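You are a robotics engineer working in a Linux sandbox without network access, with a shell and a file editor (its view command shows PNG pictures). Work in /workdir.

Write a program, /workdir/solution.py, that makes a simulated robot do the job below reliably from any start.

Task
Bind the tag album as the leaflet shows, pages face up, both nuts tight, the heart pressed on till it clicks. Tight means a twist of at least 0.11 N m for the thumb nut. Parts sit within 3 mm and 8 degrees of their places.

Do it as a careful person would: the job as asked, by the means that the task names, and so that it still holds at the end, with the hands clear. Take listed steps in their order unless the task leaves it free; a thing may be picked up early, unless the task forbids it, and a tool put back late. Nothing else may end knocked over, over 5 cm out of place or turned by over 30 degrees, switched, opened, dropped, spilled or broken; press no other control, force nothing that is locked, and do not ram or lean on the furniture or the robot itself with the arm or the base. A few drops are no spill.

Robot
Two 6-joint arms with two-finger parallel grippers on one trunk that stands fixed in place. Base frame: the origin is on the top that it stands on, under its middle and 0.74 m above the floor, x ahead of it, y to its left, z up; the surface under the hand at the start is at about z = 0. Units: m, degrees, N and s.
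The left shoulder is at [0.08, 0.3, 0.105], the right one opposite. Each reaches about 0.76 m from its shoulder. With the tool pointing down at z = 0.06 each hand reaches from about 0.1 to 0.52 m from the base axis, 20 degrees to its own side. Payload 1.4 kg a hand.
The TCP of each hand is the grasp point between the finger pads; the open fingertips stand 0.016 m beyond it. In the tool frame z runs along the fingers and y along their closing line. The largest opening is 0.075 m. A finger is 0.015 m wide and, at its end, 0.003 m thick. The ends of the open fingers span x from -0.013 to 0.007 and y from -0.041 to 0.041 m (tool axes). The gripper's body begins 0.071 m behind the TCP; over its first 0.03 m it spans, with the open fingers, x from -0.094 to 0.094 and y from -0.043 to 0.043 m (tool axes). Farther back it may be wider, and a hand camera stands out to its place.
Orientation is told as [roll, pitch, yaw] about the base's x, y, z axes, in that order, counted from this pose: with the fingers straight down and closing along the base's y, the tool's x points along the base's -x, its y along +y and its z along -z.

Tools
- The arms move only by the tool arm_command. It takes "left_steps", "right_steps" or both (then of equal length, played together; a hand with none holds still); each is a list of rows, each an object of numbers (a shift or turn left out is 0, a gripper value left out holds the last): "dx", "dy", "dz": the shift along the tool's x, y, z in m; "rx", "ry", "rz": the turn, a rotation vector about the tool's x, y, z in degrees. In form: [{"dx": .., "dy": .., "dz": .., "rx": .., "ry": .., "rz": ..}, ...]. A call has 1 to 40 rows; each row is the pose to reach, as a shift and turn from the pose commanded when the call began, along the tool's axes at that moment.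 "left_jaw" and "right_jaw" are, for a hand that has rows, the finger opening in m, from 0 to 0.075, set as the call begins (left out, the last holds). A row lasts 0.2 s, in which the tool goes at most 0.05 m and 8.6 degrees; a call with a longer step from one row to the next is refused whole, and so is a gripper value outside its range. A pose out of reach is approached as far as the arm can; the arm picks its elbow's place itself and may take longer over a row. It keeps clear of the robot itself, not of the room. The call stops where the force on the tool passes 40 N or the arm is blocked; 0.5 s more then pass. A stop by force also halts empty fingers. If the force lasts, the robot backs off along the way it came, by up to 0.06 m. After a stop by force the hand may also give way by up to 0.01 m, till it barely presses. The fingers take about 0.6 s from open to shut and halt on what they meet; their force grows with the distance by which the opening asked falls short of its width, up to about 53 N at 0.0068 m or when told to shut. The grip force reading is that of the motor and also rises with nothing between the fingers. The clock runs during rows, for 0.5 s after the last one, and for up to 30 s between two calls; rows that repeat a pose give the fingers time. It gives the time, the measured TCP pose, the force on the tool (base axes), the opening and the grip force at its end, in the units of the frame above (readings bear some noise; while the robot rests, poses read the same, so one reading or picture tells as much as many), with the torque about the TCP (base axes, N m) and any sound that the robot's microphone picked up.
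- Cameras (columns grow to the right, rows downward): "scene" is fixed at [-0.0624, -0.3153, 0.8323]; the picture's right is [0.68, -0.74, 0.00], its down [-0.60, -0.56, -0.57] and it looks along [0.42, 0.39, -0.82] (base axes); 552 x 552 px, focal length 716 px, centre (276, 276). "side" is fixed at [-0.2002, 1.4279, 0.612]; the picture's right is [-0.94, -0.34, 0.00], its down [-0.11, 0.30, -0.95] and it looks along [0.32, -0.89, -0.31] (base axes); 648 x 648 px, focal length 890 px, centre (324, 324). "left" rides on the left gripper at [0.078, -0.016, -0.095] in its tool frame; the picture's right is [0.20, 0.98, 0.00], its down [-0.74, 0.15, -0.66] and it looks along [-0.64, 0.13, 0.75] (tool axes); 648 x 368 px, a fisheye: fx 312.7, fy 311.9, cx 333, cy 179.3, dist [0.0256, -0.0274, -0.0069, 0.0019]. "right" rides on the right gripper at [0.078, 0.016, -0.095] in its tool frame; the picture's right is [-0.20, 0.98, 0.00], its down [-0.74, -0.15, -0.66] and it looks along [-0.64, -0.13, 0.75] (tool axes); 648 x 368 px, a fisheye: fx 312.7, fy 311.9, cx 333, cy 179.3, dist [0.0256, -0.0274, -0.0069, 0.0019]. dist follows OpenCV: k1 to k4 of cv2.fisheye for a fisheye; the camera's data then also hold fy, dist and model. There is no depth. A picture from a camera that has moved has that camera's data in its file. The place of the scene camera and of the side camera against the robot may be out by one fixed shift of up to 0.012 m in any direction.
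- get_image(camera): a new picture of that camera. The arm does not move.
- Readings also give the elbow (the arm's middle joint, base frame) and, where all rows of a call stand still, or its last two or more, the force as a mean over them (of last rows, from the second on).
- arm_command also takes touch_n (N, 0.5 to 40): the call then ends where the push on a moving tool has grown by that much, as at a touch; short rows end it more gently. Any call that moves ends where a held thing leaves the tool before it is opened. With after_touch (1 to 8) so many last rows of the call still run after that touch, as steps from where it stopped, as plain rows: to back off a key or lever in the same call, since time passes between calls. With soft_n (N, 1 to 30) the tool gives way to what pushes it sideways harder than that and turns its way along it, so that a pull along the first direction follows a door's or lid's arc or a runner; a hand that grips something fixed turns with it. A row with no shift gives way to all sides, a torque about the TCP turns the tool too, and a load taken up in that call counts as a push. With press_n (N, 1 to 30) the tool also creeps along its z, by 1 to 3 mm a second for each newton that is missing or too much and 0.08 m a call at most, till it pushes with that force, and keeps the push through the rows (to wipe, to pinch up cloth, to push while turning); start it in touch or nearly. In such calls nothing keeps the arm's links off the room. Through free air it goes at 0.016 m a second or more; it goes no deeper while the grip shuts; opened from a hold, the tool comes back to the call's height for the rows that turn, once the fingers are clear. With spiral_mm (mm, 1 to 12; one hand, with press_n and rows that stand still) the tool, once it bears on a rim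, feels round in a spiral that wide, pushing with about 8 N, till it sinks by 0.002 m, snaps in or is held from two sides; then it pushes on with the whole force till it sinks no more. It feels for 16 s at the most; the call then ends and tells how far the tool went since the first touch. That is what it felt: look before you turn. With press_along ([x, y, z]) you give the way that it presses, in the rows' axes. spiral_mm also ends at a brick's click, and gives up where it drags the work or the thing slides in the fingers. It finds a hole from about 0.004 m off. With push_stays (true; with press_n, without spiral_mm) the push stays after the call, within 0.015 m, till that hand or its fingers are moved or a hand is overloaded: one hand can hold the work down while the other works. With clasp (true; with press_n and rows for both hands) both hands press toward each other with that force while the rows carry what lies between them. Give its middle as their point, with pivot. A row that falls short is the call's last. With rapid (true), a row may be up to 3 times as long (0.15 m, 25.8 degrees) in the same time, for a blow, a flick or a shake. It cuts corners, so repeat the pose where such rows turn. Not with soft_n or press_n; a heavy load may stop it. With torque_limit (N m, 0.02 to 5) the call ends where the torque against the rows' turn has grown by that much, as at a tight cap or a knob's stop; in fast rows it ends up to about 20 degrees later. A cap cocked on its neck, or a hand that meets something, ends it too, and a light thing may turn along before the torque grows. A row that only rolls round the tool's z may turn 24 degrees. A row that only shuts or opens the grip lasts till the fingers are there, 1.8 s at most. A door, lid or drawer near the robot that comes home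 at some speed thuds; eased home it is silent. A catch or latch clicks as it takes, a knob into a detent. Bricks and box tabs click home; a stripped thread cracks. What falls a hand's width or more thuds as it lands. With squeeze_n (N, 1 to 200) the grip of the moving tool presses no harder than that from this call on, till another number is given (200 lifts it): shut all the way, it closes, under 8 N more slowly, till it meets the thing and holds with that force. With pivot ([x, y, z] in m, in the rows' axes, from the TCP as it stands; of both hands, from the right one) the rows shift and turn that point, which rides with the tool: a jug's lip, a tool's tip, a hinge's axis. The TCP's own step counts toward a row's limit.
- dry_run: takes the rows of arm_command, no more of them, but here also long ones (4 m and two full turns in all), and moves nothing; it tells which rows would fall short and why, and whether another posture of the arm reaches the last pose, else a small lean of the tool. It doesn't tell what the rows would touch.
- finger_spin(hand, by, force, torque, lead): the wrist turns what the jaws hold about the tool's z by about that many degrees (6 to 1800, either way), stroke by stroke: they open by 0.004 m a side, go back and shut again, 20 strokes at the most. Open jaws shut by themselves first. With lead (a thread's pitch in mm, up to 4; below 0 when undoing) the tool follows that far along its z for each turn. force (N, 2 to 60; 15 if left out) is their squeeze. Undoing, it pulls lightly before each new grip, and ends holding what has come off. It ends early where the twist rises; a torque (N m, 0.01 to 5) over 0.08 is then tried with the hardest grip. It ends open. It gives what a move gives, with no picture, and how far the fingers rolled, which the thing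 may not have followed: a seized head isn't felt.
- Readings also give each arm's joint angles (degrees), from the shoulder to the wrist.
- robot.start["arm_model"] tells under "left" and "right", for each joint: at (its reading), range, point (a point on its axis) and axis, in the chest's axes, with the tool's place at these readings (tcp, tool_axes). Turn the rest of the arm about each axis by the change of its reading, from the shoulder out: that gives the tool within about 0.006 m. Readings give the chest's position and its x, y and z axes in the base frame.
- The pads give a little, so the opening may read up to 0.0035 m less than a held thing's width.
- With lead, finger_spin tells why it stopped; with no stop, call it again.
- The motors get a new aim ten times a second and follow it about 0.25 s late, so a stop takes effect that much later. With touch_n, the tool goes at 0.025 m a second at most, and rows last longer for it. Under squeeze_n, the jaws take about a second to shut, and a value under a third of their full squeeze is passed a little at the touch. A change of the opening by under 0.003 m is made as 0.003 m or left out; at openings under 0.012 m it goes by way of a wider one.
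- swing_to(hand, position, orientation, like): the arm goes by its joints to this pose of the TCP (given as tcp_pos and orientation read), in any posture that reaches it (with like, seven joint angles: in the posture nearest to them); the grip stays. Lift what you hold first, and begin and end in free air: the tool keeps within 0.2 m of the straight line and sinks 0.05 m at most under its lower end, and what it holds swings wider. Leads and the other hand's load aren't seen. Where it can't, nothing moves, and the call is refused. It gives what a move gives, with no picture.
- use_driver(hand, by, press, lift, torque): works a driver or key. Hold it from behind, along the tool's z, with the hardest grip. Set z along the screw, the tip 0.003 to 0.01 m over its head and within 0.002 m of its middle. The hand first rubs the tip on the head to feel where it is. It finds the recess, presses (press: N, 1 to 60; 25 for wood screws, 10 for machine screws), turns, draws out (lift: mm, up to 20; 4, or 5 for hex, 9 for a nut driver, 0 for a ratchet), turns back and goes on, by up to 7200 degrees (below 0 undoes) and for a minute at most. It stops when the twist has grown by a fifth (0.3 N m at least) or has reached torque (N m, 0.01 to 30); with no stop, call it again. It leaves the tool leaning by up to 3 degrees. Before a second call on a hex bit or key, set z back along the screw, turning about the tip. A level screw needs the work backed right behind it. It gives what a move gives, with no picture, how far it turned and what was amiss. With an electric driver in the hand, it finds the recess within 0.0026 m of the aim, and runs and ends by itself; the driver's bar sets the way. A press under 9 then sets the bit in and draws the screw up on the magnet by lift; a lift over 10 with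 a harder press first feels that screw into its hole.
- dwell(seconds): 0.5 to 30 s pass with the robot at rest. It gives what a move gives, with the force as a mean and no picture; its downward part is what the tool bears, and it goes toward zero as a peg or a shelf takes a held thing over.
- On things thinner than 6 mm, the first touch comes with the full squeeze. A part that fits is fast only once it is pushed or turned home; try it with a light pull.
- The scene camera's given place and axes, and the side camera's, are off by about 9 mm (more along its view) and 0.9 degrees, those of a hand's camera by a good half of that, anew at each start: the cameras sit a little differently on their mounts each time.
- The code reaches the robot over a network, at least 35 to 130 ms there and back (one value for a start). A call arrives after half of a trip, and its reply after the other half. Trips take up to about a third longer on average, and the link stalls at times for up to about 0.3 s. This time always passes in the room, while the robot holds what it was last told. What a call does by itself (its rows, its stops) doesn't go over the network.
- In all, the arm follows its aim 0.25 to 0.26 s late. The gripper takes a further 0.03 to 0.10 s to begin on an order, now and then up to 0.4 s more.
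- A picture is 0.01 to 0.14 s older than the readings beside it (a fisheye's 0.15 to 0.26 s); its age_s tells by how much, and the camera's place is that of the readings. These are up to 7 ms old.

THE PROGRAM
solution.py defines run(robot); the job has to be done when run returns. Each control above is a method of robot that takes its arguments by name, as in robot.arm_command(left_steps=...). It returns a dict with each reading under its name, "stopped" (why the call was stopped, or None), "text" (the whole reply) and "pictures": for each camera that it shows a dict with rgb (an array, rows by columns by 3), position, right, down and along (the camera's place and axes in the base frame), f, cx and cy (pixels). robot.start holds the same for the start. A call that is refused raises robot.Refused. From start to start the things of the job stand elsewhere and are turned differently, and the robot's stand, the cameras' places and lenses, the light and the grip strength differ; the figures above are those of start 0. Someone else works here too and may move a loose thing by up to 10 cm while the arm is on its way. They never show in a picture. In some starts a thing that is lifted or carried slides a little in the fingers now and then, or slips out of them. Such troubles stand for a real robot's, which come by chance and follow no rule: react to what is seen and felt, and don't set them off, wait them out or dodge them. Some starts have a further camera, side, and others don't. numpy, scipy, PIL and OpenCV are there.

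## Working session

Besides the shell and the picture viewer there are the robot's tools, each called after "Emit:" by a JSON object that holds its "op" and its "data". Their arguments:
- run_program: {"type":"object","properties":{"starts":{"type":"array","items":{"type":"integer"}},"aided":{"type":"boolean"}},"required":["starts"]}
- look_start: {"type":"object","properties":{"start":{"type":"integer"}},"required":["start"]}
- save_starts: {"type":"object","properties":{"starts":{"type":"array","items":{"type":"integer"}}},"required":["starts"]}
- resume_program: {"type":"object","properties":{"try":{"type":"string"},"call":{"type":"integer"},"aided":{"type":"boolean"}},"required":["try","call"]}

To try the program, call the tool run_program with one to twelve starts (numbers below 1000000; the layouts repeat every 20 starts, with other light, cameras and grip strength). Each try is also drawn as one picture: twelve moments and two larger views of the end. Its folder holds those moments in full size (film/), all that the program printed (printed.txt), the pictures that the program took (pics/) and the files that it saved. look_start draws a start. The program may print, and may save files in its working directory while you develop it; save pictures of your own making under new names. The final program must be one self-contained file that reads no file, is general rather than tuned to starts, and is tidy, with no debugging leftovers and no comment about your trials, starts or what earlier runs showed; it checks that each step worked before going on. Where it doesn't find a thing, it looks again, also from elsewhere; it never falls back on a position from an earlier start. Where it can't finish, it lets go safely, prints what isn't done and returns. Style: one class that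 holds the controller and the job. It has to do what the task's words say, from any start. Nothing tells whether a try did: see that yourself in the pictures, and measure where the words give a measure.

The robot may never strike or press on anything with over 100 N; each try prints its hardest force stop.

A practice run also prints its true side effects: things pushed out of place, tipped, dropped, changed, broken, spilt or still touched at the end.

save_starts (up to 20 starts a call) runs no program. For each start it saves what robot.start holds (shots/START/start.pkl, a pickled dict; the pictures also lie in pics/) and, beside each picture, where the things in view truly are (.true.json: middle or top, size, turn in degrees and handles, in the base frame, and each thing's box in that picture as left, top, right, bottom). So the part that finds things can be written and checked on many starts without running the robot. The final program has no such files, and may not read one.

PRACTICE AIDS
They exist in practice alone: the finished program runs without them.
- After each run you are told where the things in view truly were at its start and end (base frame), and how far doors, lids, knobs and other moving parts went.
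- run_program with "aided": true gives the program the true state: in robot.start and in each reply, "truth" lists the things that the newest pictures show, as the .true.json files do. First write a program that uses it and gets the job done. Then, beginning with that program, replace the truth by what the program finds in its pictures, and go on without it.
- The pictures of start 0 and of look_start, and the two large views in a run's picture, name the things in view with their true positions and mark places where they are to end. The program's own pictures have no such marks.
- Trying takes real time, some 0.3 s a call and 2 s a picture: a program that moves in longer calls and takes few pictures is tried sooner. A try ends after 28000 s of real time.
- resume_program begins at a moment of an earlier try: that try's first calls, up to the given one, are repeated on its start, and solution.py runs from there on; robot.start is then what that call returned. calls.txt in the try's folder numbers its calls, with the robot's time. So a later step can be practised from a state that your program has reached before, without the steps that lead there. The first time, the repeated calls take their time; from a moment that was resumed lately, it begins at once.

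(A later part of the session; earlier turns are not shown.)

```bash
cd /workdir; cat src/d_arm.py; sed -n 1,380p src/e_job.py
```

```text
# ---------------------------------------------------------------- kinematics

JOINTS = [0, 1, 3, 4, 5, 6]  # the third of the seven readings is no joint
STRAIGHT = np.radians(14)  # the elbow's reading when the arm is stretched out

# How far the truth may lie from the readings: by offsets of the joints, of the
# tool and of the shoulder, and by the sag of four joints for each N m.
ERROR_SIGMA = np.r_[np.radians([2] * 6), sigma(4, 4, 1.2, 1.2), sigma(12, 8, 1.2, 2), [.01] * 4]


def make_chain(model, chest):
    axes = np.array(model['axis'])[JOINTS] @ chest[:3, :3].T
    tool = np.eye(4)
    tool[:3, :3] = Rotation.from_matrix(np.transpose(model['tool_axes'])).as_matrix()
    tool[:3, 3] = np.array(model['tcp']) * 1000
    return Record(axes=axes / norm(axes, axis=1)[:, None], tool=chest @ tool,
                  points=apply(chest, np.array(model['point'])[JOINTS] * 1000),
                  at=np.radians(model['at'])[JOINTS], limits=np.radians(model['range'])[JOINTS])


def forward(chain, joints):
    """The tool's pose in the base frame, how each joint moves it, and where the joints are."""
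    pose, axes, points = np.eye(4), [], []
    for axis, point, angle in zip(chain.axes, chain.points, joints - chain.at):
        axes.append(pose[:3, :3] @ axis)
        points.append(apply(pose, point))
        turn = twist(np.r_[0, 0, 0, axis * angle])
        turn[:3, 3] = point - turn[:3, :3] @ point
        pose = pose @ turn
    pose = pose @ chain.tool
    return pose, np.c_[np.cross(axes, pose[:3, 3] - points), axes].T, np.array(points)


def inverse(chain, pose):
    """The elbow-up joint angles for a pose in the base frame, or None. Limits are not checked."""
    joints = chain.at.copy()
    outward = pose[:3, 3] - chain.points[0]
    joints[0] = np.arctan2(outward[1], outward[0]) * chain.axes[0, 2]
    joints[5] += heading(pose @ inv(forward(chain, joints)[0])) * np.pi / 180 * np.sign(chain.axes[5, 2])
    for _ in range(25):
        reached, jacobian, _ = forward(chain, joints)
        miss = gap(reached, pose)
        if norm(miss[:3]) < .05 and norm(miss[3:]) < 1e-3:
            return (joints + np.pi) % (2 * np.pi) - np.pi
        change = np.linalg.lstsq(jacobian, miss, rcond=None)[0]
        joints += change / max(1, abs(change).max() / .4)
        if joints[2] < STRAIGHT:
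            break
    return None


def leeway(chain, pose):
    """The degrees to a joint's limit or the mm to the arm's full stretch at a pose, whichever are fewer."""
    joints = inverse(chain, pose)
    if joints is None:
        return -180
    shoulder, elbow, wrist = forward(chain, joints)[2][1:4]
    slack = norm(elbow - shoulder) + norm(wrist - elbow) - norm(wrist - shoulder)
    return min(slack, *np.degrees(np.minimum(joints - chain.limits[:, 0], chain.limits[:, 1] - joints)))


def error_terms(chain, joints):
    """How each source of error listed in ERROR_SIGMA nudges the true tool from where it is read."""
    pose, jacobian, points = forward(chain, joints)
    masses = [((points[1] + points[2]) / 2, 1.2, 1), ((points[2] + points[3]) / 2, 1., 2),
              (points[4], .4, 3), (apply(pose, [0, 0, -120]), .9, 5)]
    loads = [sum(np.cross(place - points[k], [0, 0, -.00981 * mass]) @ jacobian[3:, k]
                 for place, mass, link in masses if link >= k) for k in range(1, 5)]
    shoulder = np.eye(6)
    shoulder[:3, 3:] = np.cross(np.eye(3), pose[:3, 3] - points[0]).T
    return np.c_[jacobian, np.kron(np.eye(2), pose[:3, :3]), shoulder, jacobian[:, 1:5] * loads]


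# ------------------------------------------------------------------- the job

TIP = 17.  # how far the fingertips stand beyond the TCP, with a mm to spare
BODY = np.array([(x, y, np.interp(x, (-100, 10, 106), (-55, -58, -97)))  # the fingers' roots and the camera
                 for x, y in product(np.linspace(-100, 106, 21), np.linspace(-46, 46, 9))])
TRAVEL_HEIGHT = 100.  # of an empty hand's TCP, in the base frame
CLEARANCE = 13.  # under a load
OPEN_BY = (16, 9)  # how much wider than a part the fingers open to take it, if there is room and if not
SQUEEZE = 15  # N
PRESS = 30  # N, at the most, on the heart
SHAKE = (.9, -.8, .7, -.6, .5, -.42, .34, -.26, .18, -.1, 0, 0, 0)  # degrees; lets the joints' friction go
DIPS = np.array([(0, 0), (-.4, 0), (-.4, .8), (-.4, -.8), (.5, 0), (-1, 0), (.3, .8), (.3, -.8),  # places to try
                 (-1, -.8), (-1, .8), (0, -1.6), (0, 1.6), (.9, 0), (0, 0)])
OPEN_PLACES = [frame(x, y) for x, y in product((45, 15, 75), (-85, 85, -115, 115))]  # to lay a part by
TRIES = 12  # for each step
FAR = (20, 14, 10, 6, 3, 2, 2)  # reaches of a fit, in pixels, for a part that may be well off
LEANS = (31, -47)  # the hand's steepest, with its camera high and low; from one to the other it tips a part over
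TURNED = sigma(4, .5, 2, 12)  # how a part may lie whose heading is hard to tell
GUIDED = sigma(.5, 5, 6, .5)  # how a part may lie that the posts or the slot hold in place
THREADED = sigma(.45, 5, .5, .01)  # and a nut on its post
TIGHT = (.2, .14)  # N m beyond a free nut's twist: the aim, and the least that will do; 0.11 is asked for
JOINT_LAG = np.radians([.2, .35, .3, .3, .15, .1])  # by which friction holds moving joints back


def finger_points(opening):
    """Points all over the fingers, in the tool's frame."""
    ridges = fingers(opening) + [0, 0, TIP - FINGER_DEPTHS[0]]
    shares = np.linspace(0, 1, 5)[:, None, None, None, None]
    rings = ridges + shares * (np.roll(ridges, 1, 1) - ridges)
    return (rings[..., :-1, :] + shares[..., None] * np.diff(rings, axis=3)).reshape(-1, 3)


def hand_points(opening):
    return np.vstack([finger_points(opening), BODY])


def grips(headings, depth, leans=(0,), shifts=(0,), middle=0.):
    """Poses of the tool on a part, plainest first, with the fingertips at a depth over its foot."""
    poses, skin = [], finger_points(0)
    for lean, shift, yaw in sorted(product(leans, shifts, headings), key=lambda g: 2 * abs(g[0]) + abs(g[1])):
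        turned = frame(0, 0, 0, yaw, lean) @ DOWN
        pad = apply(turned, [0, 0, TIP - 3])
        poses.append(frame(middle - pad[0], shift - pad[1], depth - apply(turned, skin)[:, 2].min()) @ turned)
    return poses


def headroom(points, height):
    """How far the points stay above the things, whose height is told by this function."""
    return (points[:, 2] - height(points)).min()


def free_grips(part, start, choice, opening, height):
    """Those grips, numbered and deepest first, that still get a hold when raised clear of the things around."""
    hand, free = np.vstack([hand_points(wide) for wide in np.linspace(opening, min(opening, part.width + 3), 3)]), []
    for number, grip in enumerate(choice):
        rise = max(0, -.5 - headroom(apply(start @ grip, hand), height))
        if rise < part.play:
            free.append((round(rise), number, inv(start) @ raised(start, rise) @ grip))
    return [entry[1:] for entry in sorted(free)]


def either_way(*values):
    return [0] + [sign * value for value, sign in product(values, (-1, 1))]


def make_part(name, shape, pose, width, marks, **traits):
    """A loose part. It has grips to fit it with, and spare grips to take it to one of its stands."""
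    usual = dict(rests=[np.eye(4)],  # how it lies on a level top: right side up, then fallen over
                 waist=(0, 0, 0),  # where it is gripped when it has fallen over
                 headings=range(-180, 180, 10),  # at which it is sought
                 is_round=False,
                 rolls=(),  # by which it may lean sideways on something
                 spread=sigma(4, 2, 2, 5),  # how far it may be from where it is expected
                 slide=sigma(1.5, 1.5, 3, 2),  # how far it may slide in the fingers
                 glare=0,  # how much of its colour it may lose where it shines
                 blur=0,  # a slide that is too small to tell
                 play=3,  # how much higher than planned it may be gripped
                 glimpsed=False,  # whether it has only been seen from afar
                 setbacks=0,
                 used=[],  # grips with which it has been taken
                 likely=[],  # poses that it may have fallen into
                 missed=[])  # poses at which it turned out not to be
    return Record(name=name, shape=shape, pose=pose, width=width, marks=marks, **{**usual, **traits})


def make_strips():
    """The last strip is held by its upper half: the fingers may not reach under it on the stack."""
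    shape, leans = strip_shape(), either_way(12, 24)
    stands = [place @ frame(yaw=yaw) for yaw, place in product((0, 180), STRIP_SEATS)]
    stands += [place @ frame(yaw=yaw) for yaw, place in product((0, 180, 90, -90), OPEN_PLACES)]
    return [make_part('spine strip', shape, seat, 16, POSTS * [0, 1, 0], headings=range(-90, 90, 5), play=1.5 - depth,
                      rolls=(-50, -25, 25, 50),
                      grips=grips((90, -90), depth, leans, either_way(14)),
                      spare=grips((90, -90), depth, leans, either_way(14, 28, 42)), stands=stands)
            for seat, depth in zip(STRIP_SEATS, (-2.5, -2.5, -2.5, .5))]


def make_sheets():
    choice, spare = (grips((90, -90), -2, either_way(12, 24), either_way(20, 38, *more)) for more in ([], [46]))
    stands = [seat @ frame(yaw=yaw) for yaw, seat in product((0, 90, -90, 180), SHEET_SEATS)]
    stands += [frame(-65, y, SEAT, yaw) for y, yaw in product((-125, -160), (90, -90))]  # across the strips' rails
    traits = dict(play=2.8, grips=choice, spare=spare, stands=stands)
    shapes = {name + ' page': sheet_shape(colour, 3.5, tag_marks(tags)) for name, (colour, tags) in PAGES.items()}
    shapes['front cover'] = sheet_shape(KRAFT, COVER_LABEL, [(put(box(5.7, 9.2), *SLOT), DARK)])
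    return [make_part(name, shapes[name], seat, 56, POSTS, **traits) for name, seat in zip(shapes, SHEET_SEATS)]


def make_nuts():
    """A nut may fall on its top or on its side."""
    around, shape = range(-180, 180, 30), nut_shape()
    traits = dict(rests=[np.eye(4)] + [laid(shape, frame(pitch=pitch)) for pitch in (180, 90)], waist=(0, 0, 7),
                  is_round=True, headings=[0], spread=sigma(4, .4, 1, .01), slide=sigma(.4, 1.5, 1, .01),
                  blur=.8, glare=.4, twists=[], started=False,
                  grips=grips(around, 3), spare=grips(around, 3, (0, -12, -24)),
                  stands=[place @ frame(yaw=yaw) for place, yaw in product(OPEN_PLACES, either_way(90))])
    return [make_part('thumb nut', shape, None, 20, np.zeros((1, 3)), **traits) for _ in POSTS]


def make_heart():
    """It may fall on its face, or come to stand on its lobes or on a straight edge.

    Its last spare grips take it by such an edge and the opposite lobe.
    """
    shape, leans, edge = heart_shape(), either_way(13, 26, 39), 45.6
    rests = [HEART_REST] + [laid(shape, frame(pitch=pitch) @ frame(yaw=yaw))
                            for pitch, yaw in ((180, 0), (90, 0), (90, 90 + edge), (90, -90 - edge))]
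    slanted = [frame(1.4, -3.5 * side, 0, edge * side) @ grip for grip in grips((0, 180), 2, leans) for side in (1, -1)]
    return make_part('heart', shape, None, 27, np.array([[0, 3.5, -PEG], [0, -3.5, -PEG]]),
                     rests=rests, waist=(5, 0, 4.5), spread=TURNED, slide=sigma(.6, 1.2, 3, 2), blur=1, glare=.75,
                     grips=grips((0, 180), 2, either_way(13, 26), middle=5),
                     spare=grips((0, 180), 2, leans, middle=5) + slanted,
                     stands=[place @ frame(yaw=yaw) for place, yaw in product(OPEN_PLACES, either_way(45, 90))])


def paced(poses, stride):
    """Rows through these poses, eased in and out, at most a stride apart."""
    steps = [gap(a, b) for a, b in zip(poses, poses[1:])]
    marks = np.cumsum([0] + [max(norm(s[:3]) / stride, np.degrees(norm(s[3:])) / 7.5, 1e-3) for s in steps])
    count = int(np.ceil(marks[-1] * np.pi / 2))
    places = np.interp(marks[-1] * (1 - np.cos(np.arange(1, count) * np.pi / count)) / 2, marks, range(len(poses)))
    return [nudge(poses[int(place)], steps[int(place)] * (place % 1)) for place in places] + poses[-1:]


def shaken(pose, size):
    """Rows that rock the tool about its TCP, less and less."""
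    axis = pose[:3, :3] @ [1, 1, 0] + [0, 0, 1.5]
    return [nudge(pose, np.r_[0, 0, 0, axis * np.radians(angle * size)]) for angle in SHAKE]


def misfit(part, goal):
    """How far the part's holes or its peg lie beside those of the goal, and how far above them."""
    miss = apply(part.pose, part.marks) - apply(goal, part.marks)
    return norm(miss[:, :2], axis=1).max(), miss[abs(miss[:, 2]).argmax(), 2]


def hangs(part):
    """How high the higher of a flat part's holes is."""
    return apply(part.pose, part.marks)[:, 2].max()


def rest_of(part):
    """That one of its ways to lie which is nearest to how the part is turned."""
    return max(part.rests, key=lambda rest: rest[2, :3] @ part.pose[2, :3])


def plan_of(part):
    """The frame of the surface on which the part lies."""
    return part.pose @ inv(rest_of(part))


def stands_round(part, rest):
    """Whether the part, lying in this way, is the same from all sides."""
    return part.is_round and tilt(rest) < 45


def footprint(part, margin):
    """A grid over the part's ground plan and a margin around it."""
    half = abs(corners(part.shape)[:, :2]).max(0) + margin
    return lift(np.array(list(product(*(np.linspace(-side, side, int(side / 2) + 2) for side in half)))), 0)


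def dropped(part, plan, height):
    """The pose in which a part comes to rest over a place of the ground plan, given the height of things."""
    patch = footprint(part, -3)
    x, y, z = linprog([0, 0, 1], -patch - [0, 0, 1], -height(apply(plan, patch)), bounds=(None, None)).x
    return plan @ frame(z=z, pitch=-np.degrees(np.arctan(x)), roll=np.degrees(np.arctan(y))) @ part.rests[0]


class Setback(Exception):
    """A step has not worked."""


def posture(arm, read):
    """The joint angles for a pose, or for one a little nearer the shoulder if it is just out of reach."""
    inward = np.r_[arm.chain.points[1] - read[:3, 3], 0, 0, 0]
    for share in (0, .02, .05):
        joints = inverse(arm.chain, nudge(read, share * inward))
        if joints is not None:
            return joints
    raise Setback('a place is out of reach')


class AlbumBinder:
    """Holds the robot, what is known of the kit, and the steps of the job."""

    def __init__(self, robot):
        self.robot = robot
        chest = frame(*np.array(robot.start['chest position']) * 1000)
        chest[:3, :3] = np.transpose(robot.start['chest axes'])
        self.arms = [Record(name=name, side=side, chain=make_chain(robot.start['arm_model'][name], chest),
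                            mount=None, held=None, grip=None, source=None, engaged=None, parked=False,
                            sightings=[], errors=np.zeros(len(ERROR_SIGMA)), free_twists=[.07] * 5)
                     for name, side in (('left', 1), ('right', -1))]
        self.take_readings(robot.start)
        for arm in self.arms:
            arm.aim = arm.read
        self.origin = None  # the board's pose in the base frame
        self.clicked = False

        self.board = Record(shape=board_shape(), pose=np.eye(4))
        self.nest = Record(shape=nest_shape(), pose=NEST)
        self.fixed = [self.board, self.nest, Record(shape=fittings_shape(), pose=np.eye(4))]
        self.back = Record(shape=sheet_shape(KRAFT, 3.5, tag_marks(PAGES['green'][1]), False), pose=NEST)
        self.posts = Record(shape=posts_shape(), pose=NEST)
        self.strips, self.sheets, self.nuts, self.heart = make_strips(), make_sheets(), make_nuts(), make_heart()
        self.cover = self.sheets[-1]
        self.things = [*self.fixed, self.back, self.posts, *self.strips, *self.sheets, *self.nuts, self.heart]

    # ---- where the hands are

    def take_readings(self, reply):
        for arm in self.arms:
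            roll, pitch, yaw = reply[arm.name + '_orientation']
            arm.read = frame(*np.array(reply[arm.name + '_tcp_pos']) * 1000, yaw, pitch, roll) @ DOWN
            arm.joints = np.radians(reply[arm.name + '_joint angles'])[JOINTS]
            arm.opening = reply[arm.name + '_gripper_width'] * 1000

    def learn(self, arm, tool):
        """Learns from a sighting of the tool how the arm's readings err."""
        terms, error = error_terms(arm.chain, arm.joints), gap(arm.read, self.origin @ tool)
        arm.sightings.append(Record(joints=arm.joints, terms=terms, error=error))
        noise = sigma(.7, .5, .15, .2)
        slopes = np.vstack([seen.terms / noise[:, None] for seen in arm.sightings])
        errors = np.concatenate([seen.error / noise for seen in arm.sightings])
        arm.errors = np.linalg.solve(slopes.T @ slopes + np.diag(ERROR_SIGMA ** -2), slopes.T @ errors)

    def reading_error(self, arm, joints):
        """The learnt error, and near the last sighting also what that left unexplained."""
        error = error_terms(arm.chain, joints) @ arm.errors
        for last in arm.sightings[-1:]:
            nearness = np.exp(-norm(np.degrees(joints - last.joints) / 40) ** 2)
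            error += nearness * (last.error - last.terms @ arm.errors)
        return error

    def tool(self, arm):
        """Where the tool truly is."""
        return inv(self.origin) @ nudge(arm.read, self.reading_error(arm, arm.joints))

    def as_read(self, arm, tool):
        """What the readings will be with the tool truly at this pose."""
        true = self.origin @ tool
        read = nudge(true, -self.reading_error(arm, arm.joints))
        for _ in range(2):
            read = nudge(true, -self.reading_error(arm, posture(arm, read)))
        return read

    # ---- moving

    @staticmethod
    def rows(arm, poses):
        """The poses as steps from the aim. Turns go on past half a circle."""
        steps = [np.zeros(6)]
        for pose in poses:
            step = untwist(inv(arm.aim) @ pose) * np.repeat([.001, 180 / np.pi], 3)
            if norm(step[3:] - steps[-1][3:]) > 180:
                step[3:] *= 1 - 360 / norm(step[3:])
            steps.append(step)
        return {arm.name + '_steps': [dict(zip(('dx', 'dy', 'dz', 'rx', 'ry', 'rz'), s.tolist())) for s in steps[1:]]}

    def command(self, arm, poses, opening=None, **options):
        """Runs through poses given as readings. Gives the last reply."""
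        if opening is not None:
            options[arm.name + '_jaw'] = min(opening, 75) / 1000
        arm.parked = False
        for first in range(0, len(poses), 40):
            some = poses[first:first + 40]
            reply = self.robot.arm_command(**self.rows(arm, some), **options)
            self.take_readings(reply)
            self.clicked |= any(sound in (reply.get('heard') or '') for sound in ('snap', 'click'))
            if reply['stopped']:
                arm.aim = arm.read
                break
            arm.aim = some[-1]
        return reply

    def over(self, arm, read):
        """A pose at travel height over this one, leaning outward as far as reach demands."""
        pose = raised(read, max(0, TRAVEL_HEIGHT - read[2, 3]))
        outward = (read[:3, 3] - arm.chain.points[0]) * [1, 1, 0]
        axis = np.cross(outward, [0, 0, 1]) / norm(outward)
        for lean in range(0, 40, 4):
            leaning = nudge(pose, np.r_[0, 0, 0, axis * np.radians(lean)])
            if leeway(arm.chain, leaning) > 2:
                return leaning
        raise Setback('a place is out of reach')

    def route(self, arm, read):
        """Poses up from where the hand is, across by the joints, and down to a pose."""
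        start, end = (posture(arm, self.over(arm, pose)) for pose in (arm.aim, read))
        across = [forward(arm.chain, joints)[0] for joints in np.linspace(start, end, 10)]
        return [arm.aim, *(raised(pose, max(0, TRAVEL_HEIGHT - pose[2, 3])) for pose in across), read]

    def settle(self, arm, poses, shake, opening=None, free=True):
        """Runs through the poses and rocks to rest. In free air, the next move makes up for what it ends short."""
        reply = self.command(arm, poses + shaken(poses[-1], shake), opening)
        if reply['stopped']:
            raise Setback(f"the {arm.name} arm was stopped: {reply['stopped']}")
        short = gap(arm.aim, arm.read)
        arm.aim = nudge(arm.aim, free * short * (1 if norm(short[:3]) > 2.5 else .5))

    def travel(self, arm, read, opening=None):
        """Takes the tool over the kit to a pose given as a reading."""
        self.settle(arm, paced(self.route(arm, read), 36), .8, opening)

    def carry(self, arm, tool):
        """Takes the tool to a true pose, with its load a finger's width over whatever lies on the way."""
        read, height = self.as_read(arm, tool), self.terrain(arm.held, 12)
        load = np.vstack([hand_points(arm.held.width), apply(inv(arm.grip), footprint(arm.held, 0))])
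        poses, needs = [], []
        for joints in np.linspace(posture(arm, arm.aim), posture(arm, read), 40):
            poses.append(forward(arm.chain, joints)[0])
            points = apply(inv(self.origin) @ nudge(poses[-1], self.reading_error(arm, joints)), load)
            needs.append(poses[-1][2, 3] + CLEARANCE + (np.maximum(height(points), NUT_HEIGHT) - points[:, 2]).max())
        places = np.array(poses)[:, :2, 3]
        levels = [np.max(needs - norm(places - place, axis=1)) for place in places]
        across = [raised(pose, level - pose[2, 3]) for pose, level in zip(poses, levels)]
        self.settle(arm, paced([arm.aim, *across, read], 20), .8)

    def approach(self, arm, tool, stride):
        return paced([arm.aim, self.as_read(arm, tool)], stride)

    def move(self, arm, tool, shake=1., stride=8):
        """Takes the tool straight to a true pose near by."""
        self.settle(arm, self.approach(arm, tool, stride), shake)

    def guide(self, arm, goal, stride=2):
        """Takes the held part straight to a pose where it may touch something, and looks."""
        self.settle(arm, self.approach(arm, goal @ arm.grip, stride), .6, free=False)
        self.look(arm)

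    def push(self, arm):
        """Presses straight down, ever harder, till it clicks, and lets up."""
        start = arm.aim
        for depth in np.arange(3, 6 + 2 * PRESS, 3):
            reply = self.command(arm, shaken(raised(start, -depth), .4))
            if self.clicked or reply['stopped'] or reply[arm.name + '_force'][2] > PRESS:
                break
        self.command(arm, paced([arm.aim, start], 6))

    def park(self, arm):
        if not arm.parked:
            self.travel(arm, frame(270, 390 * arm.side, 165, 15 * arm.side, -12) @ DOWN)
            arm.parked = True

    def clear_for(self, arm):
        for other in self.arms:
            if other is not arm:
                self.park(other)

    # ---- seeing

    def known(self, *without):
        return [t for t in self.things if t.pose is not None and not any(t is other for other in without)]

    def picture(self, arm):
        """A view from the arm's camera. The first clear one also tells how the camera sits on the tool."""
        view = make_view(self.robot.get_image(camera=arm.name)['pictures'][arm.name])
        if arm.mount is None:
            mount, share = fit_fingers(view, inv(arm.read) @ view.pose, arm.opening)
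```

```bash
cd /workdir; sed -n 381,760p src/e_job.py
```

```text
            if share < .6:
                raise Setback(f'the {arm.name} camera does not show the fingers clearly')
            arm.mount = mount
        hide_hand(view, arm.mount, arm.opening)
        return view

    def locate(self, arm, view, near, unsure=None):
        """Corrects the view's pose by the things at rest, of which one may have been moved. Tells if it worked.

        The last tries do without those loose things that have had the most say.
        """
        def settle_on(pose):
            view.pose = pose
            if arm.held:
                arm.held.pose = pose @ inv(arm.mount) @ inv(arm.grip)

        resting, expected, fixed = self.known(arm.held, unsure), view.pose, len(self.fixed)
        for attempt, rough in enumerate((False, True, False, False) if near else (True,)):
            settle_on(expected)
            if rough:
                settle_on(inv(fit_patches(view, resting)) @ expected)
            spread = CAMERA_SIGMA if rough else sigma(3, 3, .6, .6)
            shift, agree, visible = fit(view, self.known(), resting, view.pose, spread, (7, 4, 2.5, 2))
            trusted = np.arange(len(resting)) != fixed + np.argmax(visible[fixed:] - 1.8 * agree[fixed:])
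            if (agree[trusted].sum() > max(17, .55 * visible[trusted].sum())
                    and agree[:fixed].sum() > .4 * visible[:fixed].sum() - 4):
                settle_on(inv(shift) @ view.pose)
                return True
            if attempt:
                del resting[fixed + np.argmax(agree[fixed:])]
        settle_on(expected)
        return False

    def look(self, arm, unsure=None):
        """A picture that tells where the tool is, and how a held part sits in it."""
        view = self.picture(arm)
        view.pose = self.tool(arm) @ arm.mount
        if arm.held and arm.opening < arm.held.width - 6:
            raise Setback(f'the {arm.held.name} is not in the fingers')
        if not self.locate(arm, view, len(arm.sightings) > 1, unsure):
            raise Setback(f'the {arm.name} camera cannot make out the kit')
        self.learn(arm, view.pose @ inv(arm.mount))
        if arm.held:
            self.check_grip(arm, view)
        return view

    def check_grip(self, arm, view):
        """Sees whether the held part has slid. A small part's distance from the camera tells little."""
        part, expected = arm.held, arm.held.pose
        if not (self.follow(view, part) or self.refit(view, part, .3 * part.slide, (3, 2), .35)):
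            raise Setback(f'the {part.name} has shifted in the fingers')
        slid, ray = gap(expected, part.pose), expected[:3, 3] - view.pose[:3, 3]
        if norm(np.cross(slid[:3], ray)) / norm(ray) + 12 * norm(slid[3:]) < part.blur:
            part.pose = expected
        arm.grip = inv(part.pose) @ view.pose @ inv(arm.mount)

    def refit(self, view, part, spread, reaches=(10, 6, 3, 2, 2), least=.55, pivot=None):
        """Corrects a part's pose by the picture. Gives the share of its edges that agree, if it is there."""
        pivot = part.pose if pivot is None else pivot
        shift, (agree,), (visible,) = fit(view, self.known(), [part], pivot, spread, reaches)
        if agree < least * max(visible, 14):
            return 0
        part.pose = shift @ part.pose
        return agree / visible

    def follow(self, view, part):
        """Like refit, for a part that may have slid or tipped."""
        return self.refit(view, part, part.slide, (5, 3, 2, 2)) or self.refit(view, part, 3.3 * part.slide, FAR)

    def see(self, view, part):
        """Like refit, for a loose part. One that rests on the board or on a seat is taken to lie just so."""
        rest, plan = rest_of(part), plan_of(part)
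        spread = (part.spread if rest is part.rests[0] else TURNED) * ([1, 1, 1, 2, 5, 1] if tilt(plan) > 8 else 1)
        share = self.refit(view, part, spread, pivot=plan)
        if not share or not looks_like(view, self.known(part), part):
            return 0
        plan = part.pose @ inv(rest)
        for level in (0, SEAT):
            if tilt(plan) < 3 and abs(plan[2, 3] - level) < 1.6:
                flat = frame(*plan[:2, 3], level, heading(plan))
                part.pose = flat @ rest
                self.refit(view, part, np.minimum(spread, sigma(2, .02, .02, 2)), (4, 2), pivot=flat)
        return share

    def find_board(self):
        album = self.nest.shape + self.back.shape
        for (x, y, yaw), arm in product(((300, 250, -70), (260, 130, -40), (360, 330, -50)), self.arms):
            self.travel(arm, frame(x, y * arm.side, 150, yaw * arm.side, -6) @ DOWN, 75)
            try:
                view = self.picture(arm)
            except Setback:
                continue
            camera = view.pose = arm.read @ arm.mount
            for pose in spot(view, album, frame(z=11), range(-40, 41, 8), [], overhead(350, 0, 600, 900, 2.5)):
                view.pose = NEST @ inv(pose) @ camera
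                if self.locate(arm, view, False):
                    yaw = heading(camera @ inv(view.pose))
                    x, y, _ = camera[:3, 3] - apply(frame(yaw=yaw), view.pose[:3, 3])
                    self.origin = frame(x, y, 11, yaw)
                    self.learn(arm, view.pose @ inv(arm.mount))
                    return
            self.park(arm)
        raise Setback('the kit board is nowhere to be seen')

    def scan(self, arm, place, parts, anywhere=True):
        """Takes the arm to where its camera has a place of the board well in view, and seeks these parts.

        After each setback it looks from another side.
        """
        target = apply(self.origin, [*place, 0])
        toward = (target - arm.chain.points[0])[:2]
        short = norm(toward) - np.clip(norm(toward) - 30, 190, 370)
        yaw = np.degrees(np.arctan2(toward[1], toward[0])) + (0, 18, -18)[sum(part.setbacks for part in parts) % 3]
        x, y, _ = target - apply(frame(yaw=yaw), [short, 0, 0])
        try:
            self.clear_for(arm)
            self.travel(arm, self.over(arm, frame(max(x, 200), y, 135, yaw, np.clip(5 - short / 6, -25, 0)) @ DOWN), 75)
            view = self.look(arm, *parts[:1])
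        except Setback:
            return False
        return all([self.search(view, part, anywhere) for part in parts])

    @staticmethod
    def choose(part, poses, judge):
        """Gives the part that pose, as corrected by the judge, which is judged best, or none. Tells the verdict."""
        verdicts = [(0, None)]
        for part.pose in poses:
            verdicts.append((judge(), part.pose))
        verdict, part.pose = max(verdicts, key=lambda one: one[0])
        return verdict

    def guesses(self, view, part, others, by_edges, height):
        """Poses in which a part may lie, on the board, on other things or rolled against them."""
        camera, rest, poses = view.pose[:3, 3], part.rests[0], []
        for pose in spot(view, part.shape, rest, part.headings, others, overhead(-15, 0, 342, 620, 1.5), by_edges):
            plan = pose @ inv(rest)
            for level in (-11, 0, SEAT, 15, 22, 29, 36):
                x, y, _ = plan[:3, 3] + (camera - plan[:3, 3]) * level / (camera[2] - part.shape[-1].high)
                place = frame(x, y, 0, heading(plan))
                lying = dropped(part, place, height)
                if abs(lying[2, 3] - rest[2, 3] - level) < 4.5:
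                    poses.append(lying)
                if level == 0 and tilt(lying @ inv(rest)) > 2:
                    poses.append(pose)
                if level == 0 and height(apply(place, footprint(part, 5))).max() > 3:
                    poses += [place @ frame(z=part.width / 2 * np.sin(np.radians(abs(roll))), pitch=roll)
                              for roll in part.rolls]
        return poses

    def upsets(self, view, part, height):
        """Poses in which a small part may lie, any way up, wherever the picture has a stray patch of its colour."""
        levels, poses = np.arange(-11., POST_TOP + 1), []
        for pixel in stains(view, self.known(part), part):
            ray = ground(view, np.tile(pixel, (len(levels), 1)), levels[:, None] + 7)
            for (x, y, _), level, top in zip(ray, levels, height(ray)):
                if -.5 < top - level <= .5:
                    poses += [frame(x, y, top, yaw) @ rest for rest in part.rests
                              for yaw in range(0, 360, 360 if stands_round(part, rest) else 36)]
        return poses

    def likelihood(self, view, part, height, former):
        """Corrects a part's guessed pose, and tells how well that explains the picture and rests on something.

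        In doubt the part lies in its former way.
        """
        share, rest, plan = self.see(view, part), rest_of(part), plan_of(part)
        base = apply(plan, footprint(part, -1))
        room = base[:, 2] - height(base)
        if share:
            share -= .15 * lacks_holes(view, self.known(), part)
        if share < .62 or np.percentile(room, 40) < -2.5 or room.min() > 4:
            return 0
        if part.pose[0, 3] > 156 or doubles(view, self.known(part), part):
            return 0
        if stands_round(part, rest) and is_near(view, part):  # upside down, a nut shows its narrow collar
            share -= .35 * (is_even(view, plan @ frame(z=NUT_HEIGHT), COLLAR + .6) != (rest is part.rests[0]))
        share -= .02 * np.clip(-np.percentile(room, 8), 0, 4) + .04 * (tilt(plan) > 12) + .12 * (rest is not former)
        return share * .8 ** sum(norm(gap(pose, part.pose)[:3]) < 3 for pose in part.missed)

    def search(self, view, part, anywhere=True):
        """Seeks a part in this picture, first on the open board. Tells whether it was found."""
        height, verdict, poses = self.terrain(part), 0, part.likely
        former = part.rests[0] if part.pose is None else rest_of(part)
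        ways = [lambda: self.guesses(view, part, self.known(part, self.board), False, height),
                lambda: self.guesses(view, part, self.known(part), True, height),
                lambda: self.guesses(view, part, [], False, height)]
        if part.setbacks and part.rests[1:]:
            ways.insert(0, lambda: self.upsets(view, part, height))
        for way in ways if anywhere else ways[:1]:
            if verdict < .85:
                poses = poses + [part.pose] * (part.pose is not None) + way()
                verdict, poses = self.choose(part, poses, lambda: self.likelihood(view, part, height, former)), []
        part.glimpsed = not (verdict and is_near(view, part))
        return verdict > 0

    def survey(self, parts, anywhere=True):
        """Looks over the board, from one place after another, till all these parts are found."""
        for places in (((40, 90), (20, -40)), ((-70, 170), (110, 0), (-90, -20), (90, 210))):
            for arm, (x, y) in product(self.arms, places):
                missing = [part for part in parts if part.pose is None]
                if missing or len(arm.sightings) < 2:
                    self.scan(arm, (x, y * arm.side), missing, anywhere)

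    def seek(self, part):
        """Finds a lost part, first around the hand that was at work, and makes sure of it from near by."""
        for arm in self.arms:
            if part.pose is None and not arm.parked:
                self.scan(arm, self.tool(arm)[:2, 3], [part])
        self.survey([part])
        found = part.pose
        if found is None:
            raise Setback(f'the {part.name} is nowhere to be seen')
        for arm in sorted(self.arms, key=lambda arm: -arm.side * (self.origin @ found)[1, 3]):
            part.pose = found
            if self.scan(arm, found[:2, 3], [part]) and norm(gap(found, part.pose)[:2]) < 40:
                part.glimpsed = False
                return
        part.missed = [*part.missed, found]
        raise Setback(f'the {part.name} is not where it was seen')

    # ---- planning

    def terrain(self, part, margin=1):
        """A function that tells how high the things, other than this part, stand around given points."""
        area = overhead(0, 0, 400, 660, 1)
        drawing = draw(area, self.known(part))
        heights = cv2.dilate(drawing.heights[drawing.faces], np.ones((2 * margin + 1,) * 2))

        def height(points):
            leaflet = (points[:, 0] - 160) * 1.4
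            beside = np.interp(abs(points[:, 1]), (304, 305, 340, 380), (-11, 66, 66, 115))
            kit = pick(heights, project(area, apply(inv(area.pose), points)), -11)
            return np.max([kit, leaflet, beside], 0)
        return height

    def free_stands(self, part):
        """Its poses on those of its stands where nothing else is in the part's way, the nearest first."""
        height, patch = self.terrain(part), footprint(part, 11)
        free = [stand @ rest_of(part) for stand in part.stands if headroom(apply(stand, patch), height) > -.5]
        return sorted(free, key=lambda stand: norm(gap(stand, part.pose)[:2]))

    def reaches(self, arm, tool, room):
        """Whether the arm has this much leeway at a pose and just above it."""
        try:
            read = self.as_read(arm, tool)
        except Setback:
            return False
        return all(leeway(arm.chain, raised(read, up)) > room for up in (25, 0))

    def keeps_clear(self, arm, tool, opening):
        """Whether the way to a pose, and a little around it, keeps the robot clear of itself."""
        self.clear_for(arm)
        read, margin = self.as_read(arm, tool), 6 + max(0, opening - arm.opening) / 2
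        try:
            poses = self.route(arm, read)[1:]
        except Setback:
            return False
        around = [frame(-6) @ read, read @ frame(y=margin), read @ frame(y=-margin)]
        poses += around + [raised(pose, 30) for pose in around]
        return 'every row is in reach' in self.robot.dry_run(**self.rows(arm, poses))['text']

    def sweep(self, arm, seat):
        """The longest run of headings, clockwise, through which the arm can roll the tool over a nut's seat."""
        def tool(yaw):
            return seat @ frame(z=24, yaw=yaw) @ DOWN

        outward = apply(self.origin, seat[:3, 3]) - arm.chain.points[0]
        middle = np.degrees(np.arctan2(outward[1], outward[0])) - heading(self.origin)
        runs = groupby(middle - 7.5 * np.arange(-15, 16), lambda yaw: self.reaches(arm, tool(yaw), 2))
        run = max((list(yaws) for reached, yaws in runs if reached), key=len, default=[])
        while run and not all(self.keeps_clear(arm, tool(yaw), 36) for yaw in (run[0], run[len(run) // 2], run[-1])):
            run = run[2:-2]
        return np.array(run)

    def way(self, part, start, ends, choice, arms, openings=None, height=None):
        """An arm, a grip, an opening and one of the ends with which the part can be carried from the start.

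        A grip that has been tried twice gives way to the others.
        """
        height, tried = height or self.terrain(part), set()
        for opening in openings or np.add(part.width, OPEN_BY):
            free = free_grips(part, start, choice, opening, height)[:80]
            free.sort(key=lambda entry: sum(np.allclose(entry[1], used, atol=.1) for used in part.used) // 2)
            for room, (number, grip), arm in product((12, 4), free, arms):
                if (arm.name, number) in tried or not self.reaches(arm, start @ grip, room):
                    continue
                roomy = (end for end in ends if headroom(apply(end @ grip, BODY), height) > 0)
                end = next((end for end in roomy if self.reaches(arm, end @ grip, room)), None)
                if end is not None:
                    if all(self.keeps_clear(arm, place @ grip, opening) for place in (start, end)):
                        return Record(arm=arm, grip=grip, opening=opening, end=end)
                    tried.add((arm.name, number))
        return None

    # ---- handling

    def take(self, part, way, rise=22):
        """Looks at the part once more, grips it and lifts it."""
        if way is None:
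            raise Setback(f'the {part.name} is out of reach')
        arm, grip, part.used = way.arm, way.grip, [*part.used, way.grip]
        self.travel(arm, self.as_read(arm, raised(part.pose @ grip, 25)), way.opening)
        for _ in range(5):
            view = self.look(arm)
            if not self.see(view, part):
                part.missed = [*part.missed, part.pose]
                self.search(view, part)
                raise Setback(f'the {part.name} is not where it was seen')
            miss = untwist(inv(self.tool(arm)) @ part.pose @ grip)
            if norm(miss[:2]) < 1.2 and abs(miss[2]) < .7:
                break
            self.move(arm, part.pose @ grip, .8)
        if part.setbacks and part.rests[1:]:
            seen = part.pose
            if self.search(view, part) and part.pose[:3, 2] @ seen[:3, 2] < .9:
                raise Setback(f'the {part.name} lies otherwise than it seemed')
            part.pose, part.glimpsed = seen, False
        self.command(arm, [arm.aim] * 6, 0, squeeze_n=SQUEEZE)
        tool = self.tool(arm)
        if not -6 < arm.opening - part.width < 2:
            part.glimpsed = True
            self.command(arm, [arm.aim] * 4, way.opening)
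            raise Setback(f'the fingers have not closed on the {part.name}')
        middle = apply(inv(tool) @ part.pose, apply(grip, [0, 0, TIP - 3]))
        arm.held, arm.source, arm.engaged = part, part.pose, None if rise else part.pose
        arm.grip = inv(part.pose) @ tool @ frame(y=middle[1])  # the fingers have centred it
        if rise:
            self.move(arm, raised(tool, rise))
        self.look(arm)

    def let_go(self, arm):
        """Opens the fingers a little and lifts them clear."""
        part, arm.held = arm.held, None
        self.command(arm, [arm.aim] * 4, part.width + 12)
        self.move(arm, raised(self.tool(arm), 35), .5, 12)

    def check(self, arm, part, place):
        """Sees how a part lies that should be at this place."""
        part.pose = place
        view = self.look(arm, part)
        if not (self.choose(part, [place, *part.likely], lambda: self.refit(view, part, GUIDED, (6, 4, 3, 2, 2))) > .65
                or self.choose(part, [place], lambda: self.refit(view, part, GUIDED, FAR) or self.follow(view, part))
                or self.search(view, part)):
            raise Setback(f'the {part.name} is not where it was put')

    def release(self, arm):
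        """Lets go of a part on its posts or in its slot, and checks on it."""
        part = arm.held
        self.let_go(arm)
        self.check(arm, part, arm.engaged)

    def lay_by(self, arm, stand):
        """Puts the held part down on a stand."""
        lowest = apply(stand @ arm.grip, hand_points(arm.held.width + 12))[:, 2].min()
        down = raised(stand @ arm.grip, max(.5, 1 - lowest))
        self.carry(arm, raised(down, 15))
        self.command(arm, self.approach(arm, down, 4) + [self.as_read(arm, down)] * 2, touch_n=6)
        arm.held.pose = stand
        self.let_go(arm)

    def shove(self, part, choice, distance=44):
        """Pushes a part, with the shut fingers, to where there is room, if possible for one of these grips."""
        height, with_part, plan, courses = self.terrain(part), self.terrain(None), plan_of(part), []
        foot, touches = apply(plan, footprint(part, -1)), grips((90, -90, 180, 0), 0, either_way(12, 24))
        for yaw in heading(plan) + np.arange(0, 360, 90):
            course = frame(*plan[:2, 3], 0, yaw)
            shifts = np.linspace(0, distance, 11)[:, None] * course[:3, 0]
            ahead = [(height(foot + shift) - foot[:, 2]).max() for shift in shifts]
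            clutter = np.mean(height(apply(plan, footprint(part, 10)) + shifts[-1]) != 0)
            edge = apply(inv(course), foot)
            behind = course @ frame(*edge[edge[:, 0] < edge[:, 0].min() + 2].mean(0) - [12, 0, 0])
            if max(ahead) < max(0, ahead[0]) + 2.5:
                end = frame(*shifts[-1]) @ part.pose
                courses.append((clutter + (self.way(part, end, [end], choice, self.arms) is None), behind, shifts))
        for _, behind, shifts in sorted(courses, key=lambda entry: entry[0]):
            way = self.way(part, behind, [behind @ frame(distance)], touches, self.arms, [0],
                           lambda points: np.max([with_part(points), *(height(points + s) for s in shifts)], 0))
            if way:
                arm = way.arm
                self.travel(arm, self.as_read(arm, raised(behind @ way.grip, 30)), 0)
```

```bash
cd /workdir; sed -n 761,1062p src/e_job.py; cat src/f_run.py
```

```text
                self.look(arm)
                self.move(arm, behind @ way.grip)
                self.command(arm, self.approach(arm, way.end @ way.grip, 6), touch_n=12)
                self.move(arm, raised(frame(*-shifts[1]) @ self.tool(arm), 30), .5)
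                return

    def fetch(self, part, ends, arms, choice=None, spare=None):
        """Takes the part with a grip that suits one of the ends, by way of a stand if need be."""
        choice, spare = choice or part.grips, spare or part.spare
        way = self.way(part, part.pose, ends, choice, arms)
        if way is None:
            suitable = (stand for stand in self.free_stands(part) if self.way(part, stand, ends, choice, arms))
            for stand in islice(suitable, 20):
                detour = self.way(part, part.pose, [stand], spare, self.arms)
                if detour:
                    self.take(part, detour)
                    self.lay_by(detour.arm, stand)
                    way = self.way(part, part.pose, ends, choice, arms)
                    break
            else:
                part.missed, part.glimpsed = [*part.missed, part.pose], True
                self.shove(part, spare)
        self.take(part, way)
        return way.arm, way.end

    def set_upright(self, part):
        """Tips a part that has fallen over back, by nearly a quarter turn at a time."""
        for _ in range(4):
            rest = rest_of(part)
            if rest is part.rests[0]:
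                return
            middle, _, height = apply(rest, part.waist)
            depth = max(1.5, height - 4.5)
            steep = [grips([yaw], depth, [lean], middle=middle)[0] for yaw, lean in zip((0, 180), LEANS)]
            around = range(0, 360, 30 if stands_round(part, rest) else 180)
            spare = grips(around, depth, either_way(13, 26), middle=middle)
            tipped = inv(rest) @ laid(part.shape, frame(pitch=LEANS[1] - LEANS[0]) @ rest)
            ends = [stand @ tipped for stand in self.free_stands(part)]
            self.lay_by(*self.fetch(part, ends, self.arms, list(inv(rest) @ steep), list(inv(rest) @ spare)))
            self.seek(part)
        raise Setback(f'the {part.name} does not stay upright')

    def bring(self, arm, goal):
        """Carries the held part to a little above the goal, and looks."""
        self.carry(arm, raised(goal, 10) @ arm.grip)
        return self.look(arm)

    def align(self, arm, goal, within=.6):
        """Brings the held part to the goal, in free air."""
        for attempt in range(8):
            self.move(arm, goal @ arm.grip)
            self.look(arm)
            beside, above = misfit(arm.held, goal)
            if beside < within + .09 * attempt and abs(above) < 1.3:
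                return
        raise Setback(f'the {arm.held.name} does not come to rest over its place')

    def insert(self, arm, hover, drop, enough):
        """Aligns the held part in the air and lowers it. Where it lands on a rim, it is tried a little aside."""
        drift = np.zeros(2)
        for offset in 1.5 * DIPS[:8]:
            aim = frame(*offset) @ hover
            self.align(arm, aim)
            self.guide(arm, frame(*-drift, -drop) @ aim)
            if misfit(arm.held, hover)[1] < -enough:
                return
            drift = .8 * drift + .5 * gap(aim, arm.held.pose)[:2]
            self.move(arm, raised(self.tool(arm), 6), .5)
        raise Setback(f'the {arm.held.name} does not go into its place')

    def thread(self, arm, goal):
        """Dips the held part past the posts' ledge. Where it catches, it is lifted and dipped a little aside."""
        over, under = (raised(goal, LEDGE + rise - goal[2, 3]) for rise in (2.5, -5.5))
        drift = np.zeros(2)
        for number, offset in enumerate(DIPS):
            if hangs(arm.held) < LEDGE - 1.2:
                return
            if number:
                self.guide(arm, frame(*offset - drift) @ over)
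            self.guide(arm, frame(*offset - drift) @ under)
            drift = .8 * drift + .5 * (gap(goal, arm.held.pose)[:2] - offset)
        raise Setback(f'the {arm.held.name} catches on the posts')

    def lower(self, arm, goal, floor):
        """Slides the held part down the posts, till it lies or the fingertips are down to the floor."""
        for _ in range(3):
            tips = apply(goal @ arm.grip, hand_points(arm.held.width))[:, 2].min()
            low = raised(goal, max(0, floor - tips))
            if abs(misfit(arm.held, low)[1]) > 2.2:
                self.guide(arm, low, 4)

    def press(self, part, goal, height):
        """Presses with the shut fingers on the top, at this height, of a part that is almost home."""
        way = self.way(part, goal, [goal], grips(either_way(45, 90), height, (0, -12, -24)), self.arms, [0])
        if way is None:
            raise Setback(f'the {part.name} is out of reach')
        arm, touch = way.arm, way.grip
        over = raised(goal @ touch, max(0, misfit(part, goal)[1]) + 2)
        self.travel(arm, self.as_read(arm, raised(over, 15)), 0)
        self.look(arm, part)
        self.move(arm, over)
        self.push(arm)
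        self.move(arm, raised(goal @ touch, 38), .5)
        self.command(arm, [arm.aim] * 3, 45)
        self.check(arm, part, goal)

    def start_thread(self, arm, tip):
        """Sets the held nut on a post's tip. Once the thread has taken it, lifting it would lift the album."""
        self.bring(arm, raised(tip, 10))
        self.align(arm, raised(tip, 10), .7)
        arm.engaged = tip
        for _ in range(3):
            self.guide(arm, raised(tip, -1.5))
            beside, above = misfit(arm.held, tip)
            if beside < 1.6 and above < 2:
                break

    def roll(self, arm, seat, headings, heights):
        """Rows that roll the tool over a nut's seat, each ahead by what the joints' friction holds back."""
        reads = [self.as_read(arm, seat @ frame(z=z, yaw=yaw) @ DOWN) for yaw, z in zip(headings, heights)]
        joints = np.array([posture(arm, read) for read in reads])
        ahead = JOINT_LAG * np.tanh(np.gradient(np.degrees(joints), axis=0) / .15)
        return [nudge(read, forward(arm.chain, at)[1] @ step) for read, at, step in zip(reads, joints, ahead)]

    def straddle(self, arm, nut, seat, yaw):
        """Brings the open fingers round a nut on its post, with their tips above the cover's label."""
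        for attempt in range(6):
            view, before = self.look(arm, nut), nut.pose
            nut.pose = seat @ frame(z=(inv(seat) @ before)[2, 3])
            if self.refit(view, nut, THREADED, (8, 5, 3, 2, 2), .5):
                nut.started |= misfit(nut, seat)[1] < 4.5
            elif not nut.started:
                nut.pose = None
                raise Setback('the thumb nut has come off its post')
            tool = seat @ frame(z=TIP + max(nut.pose[2, 3] - seat[2, 3] + 4, COVER_LABEL + 1.8), yaw=yaw) @ DOWN
            miss = gap(self.tool(arm), tool)
            if norm(miss[:2]) < 1.3 + .1 * attempt and abs(miss[2]) < 1.1 + .1 * attempt:
                return
            self.move(arm, tool, .8)
        raise Setback('the fingers do not come to rest round the thumb nut')

    def stroke(self, arm, nut, seat, headings, length=40):
        """Turns the gripped nut, so many rows at a time, till it holds; lets go and rolls back.

        Gives the twists with which it has held, beyond that of a free nut.
        """
        height, twists = self.tool(arm)[2, 3] - seat[2, 3], []
        rows = self.roll(arm, seat, headings, height - np.linspace(.3, 1, len(headings)))
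        for done in range(length, len(rows) + length, length):
            reply = self.command(arm, rows[done - length:done])
            reading, free = reply[arm.name + '_wrist_torque'][2], np.median(arm.free_twists)
            if reading > free + .09:
                twists.append(reading - free)
            else:
                arm.free_twists.append(reading)
            if reply['stopped'] or len(twists) == 3:
                break
        arm.held = None
        self.command(arm, [arm.aim] * 3, nut.width + 14)
        if reply['stopped']:
            raise Setback(f"the {arm.name} arm was stopped: {reply['stopped']}")
        back = headings[:done][::-1]
        self.settle(arm, self.roll(arm, seat, back, height + 3 * np.sin(np.linspace(.1, np.pi, len(back))) ** .3), .8)
        return twists

    # ---- the steps

    def stack(self, part, level):
        """Puts a strip or a sheet on the posts, with its foot at this height."""
        is_strip = part.width < 20
        places = [frame(POSTS[0, 0], 0, level, yaw) for yaw in (0, 180)] if is_strip else [frame(z=level)]
        ends = [self.posts.pose @ place for place in places]
        goal, lying = min(ends, key=lambda end: misfit(part, end)[0]), min(level + 4, LEDGE - 1)
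        if misfit(part, goal)[0] > 3 or hangs(part) > POST_TOP - 3:
            arm, goal = self.fetch(part, ends, self.arms)
            caught = [raised(goal, LEDGE - level - abs(roll) * .7) @ frame(roll=roll) for roll in (0, 7, -7)]
            part.likely = [goal, raised(goal, POST_TOP - level), *caught]
            hover = raised(goal, POST_TOP + 2.5 - level)
            self.bring(arm, hover)
            self.insert(arm, hover, 7.2, 4.5)
        elif hangs(part) > lying:
            way = self.way(part, part.pose, [goal], part.grips, self.arms)
            self.take(part, way, 0)
            arm = way.arm
        else:
            arm = None
        if arm:
            arm.engaged = goal
            self.thread(arm, goal)
            self.lower(arm, goal, level + 6 if is_strip else level - 3)
            self.release(arm)
        if misfit(part, goal)[0] > 2.5 or hangs(part) > lying:
            raise Setback(f'the {part.name} does not lie flat on the stack')
        part.pose = goal if is_strip else frame(*part.pose[:2, 3], level, heading(part.pose))

    def fasten(self, nut, post):
        """Sets a nut on a post and screws it down till it is tight."""
        seat = frame(*apply(self.posts.pose, post)[:2], STACK_TOP)
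        sweeps = {arm.name: self.sweep(arm, seat) for arm in self.arms}
        arms = sorted(self.arms, key=lambda arm: -len(sweeps[arm.name]))
        arms = [arm for arm in arms if len(sweeps[arm.name]) > max(6, .6 * len(sweeps[arms[0].name]))]
        if not arms:
            raise Setback('the post is out of reach')
        if nut.started or misfit(nut, seat)[0] < 4:
            arm, headings = arms[0], sweeps[arms[0].name]
            self.clear_for(arm)
            self.travel(arm, self.as_read(arm, nut.pose @ frame(z=45, yaw=headings[0]) @ DOWN), nut.width + 14)
        else:
            arm, _ = self.fetch(nut, [seat @ frame(yaw=yaw) for yaw in (0, 90, -90, 180)], arms)
            headings = sweeps[arm.name]
            arm.grip = frame(yaw=headings[0] - heading(arm.grip @ DOWN)) @ arm.grip  # the nut is round
            nut.likely = [raised(seat, POST_TOP - 1 - STACK_TOP)]
            self.start_thread(arm, nut.likely[0])
            self.stroke(arm, nut, seat, headings)
        for _ in range(500 // len(headings)):
            self.straddle(arm, nut, seat, headings[0])
            near, tries = misfit(nut, seat)[1] < 3.4, len(nut.twists) // 3
            if near and tries and np.mean(sorted(nut.twists)[-3:]) >= np.interp(tries, (2, 5), TIGHT):
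                self.move(arm, raised(self.tool(arm), 35), .5, 12)
                return
            self.command(arm, [arm.aim] * 6, 0, squeeze_n=45 + 6 * tries if near else SQUEEZE)
            twists = self.stroke(arm, nut, seat, headings, 3 if near else 40)
            nut.twists = nut.twists + twists if near else []
        raise Setback('the thumb nut does not come tight')

    def pin(self, heart):
        """Sets the heart's peg into the cover's slot and presses it on."""
        slot = frame(*SLOT, SHEET + COVER_LABEL)
        goal = self.cover.pose @ slot
        beside, above = misfit(heart, goal)
        if beside > 4 or not self.clicked and (beside > 3 or above > PEG - 1.5):
            arm, _ = self.fetch(heart, [goal], self.arms)
            self.refit(self.bring(arm, raised(goal, PEG + 6)), self.cover, sigma(1, .3, .3, 1), (4, 3, 2))
            goal, self.clicked = self.cover.pose @ slot, False
            heart.likely = [goal, raised(goal, 3)]
            self.insert(arm, raised(goal, PEG + 3), 8, 4.6)
            arm.engaged = goal
            self.command(arm, [arm.aim] * 3, 0, squeeze_n=55)
            self.push(arm)
            self.release(arm)
        if not self.clicked:
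            self.press(heart, goal, HEART_HEIGHT)
        if not self.clicked or misfit(heart, goal)[0] > 4:
            raise Setback('the heart has not clicked home')

    def recover(self):
        """Frees the hands and lifts them. A part that is on its posts or in its slot is let go there."""
        for arm in self.arms:
            part = arm.held
            if part and arm.opening < part.width - 6:
                arm.held = part.pose = None
            elif part and arm.engaged is not None:
                self.release(arm)
            elif part:
                stands = [s for s in self.free_stands(part) if self.reaches(arm, s @ arm.grip, 3)]
                self.lay_by(arm, (stands + [arm.source])[0])
                part.glimpsed = True
            if arm.read[2, 3] < TRAVEL_HEIGHT - 30:
                self.travel(arm, self.over(arm, arm.aim))

    def persist(self, step, part, *details):
        """Tries a step till it has worked."""
        for attempt in range(TRIES):
            try:
                if attempt:
                    self.recover()
                if part.pose is None or part.glimpsed:
                    self.seek(part)
                self.set_upright(part)
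                return step(part, *details)
            except (Setback, self.robot.Refused) as setback:
                part.setbacks += 1
                print(f'Setback: {setback}.')
        raise Setback(f'the {part.name} could not be put in its place')

    def withdraw(self):
        """Lets go of whatever is held and takes both hands aside."""
        for _ in range(TRIES):
            try:
                self.recover()
                for arm in self.arms:
                    self.park(arm)
                return
            except (Setback, self.robot.Refused) as setback:
                print(f'Setback: {setback}.')

    def run(self):
        steps = []
        for number, (strip, sheet) in enumerate(zip(self.strips, self.sheets)):
            level = SHEET + number * (STRIP + SHEET)
            steps += [(self.stack, strip, level), (self.stack, sheet, level + STRIP)]
        steps += [(self.fasten, nut, post) for nut, post in zip(self.nuts, POSTS)] + [(self.pin, self.heart)]
        try:
            self.find_board()
            self.survey([*self.nuts, self.heart], False)
            while steps:
                self.persist(*steps[0])
                del steps[0]
        except (Setback, self.robot.Refused) as setback:
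            print(f'Stopping: {setback}.')
        self.withdraw()
        print('Not in place: ' + ', '.join(step[1].name for step in steps) + '.' if steps else 'The album is bound.')


def run(robot):
    AlbumBinder(robot).run()
```

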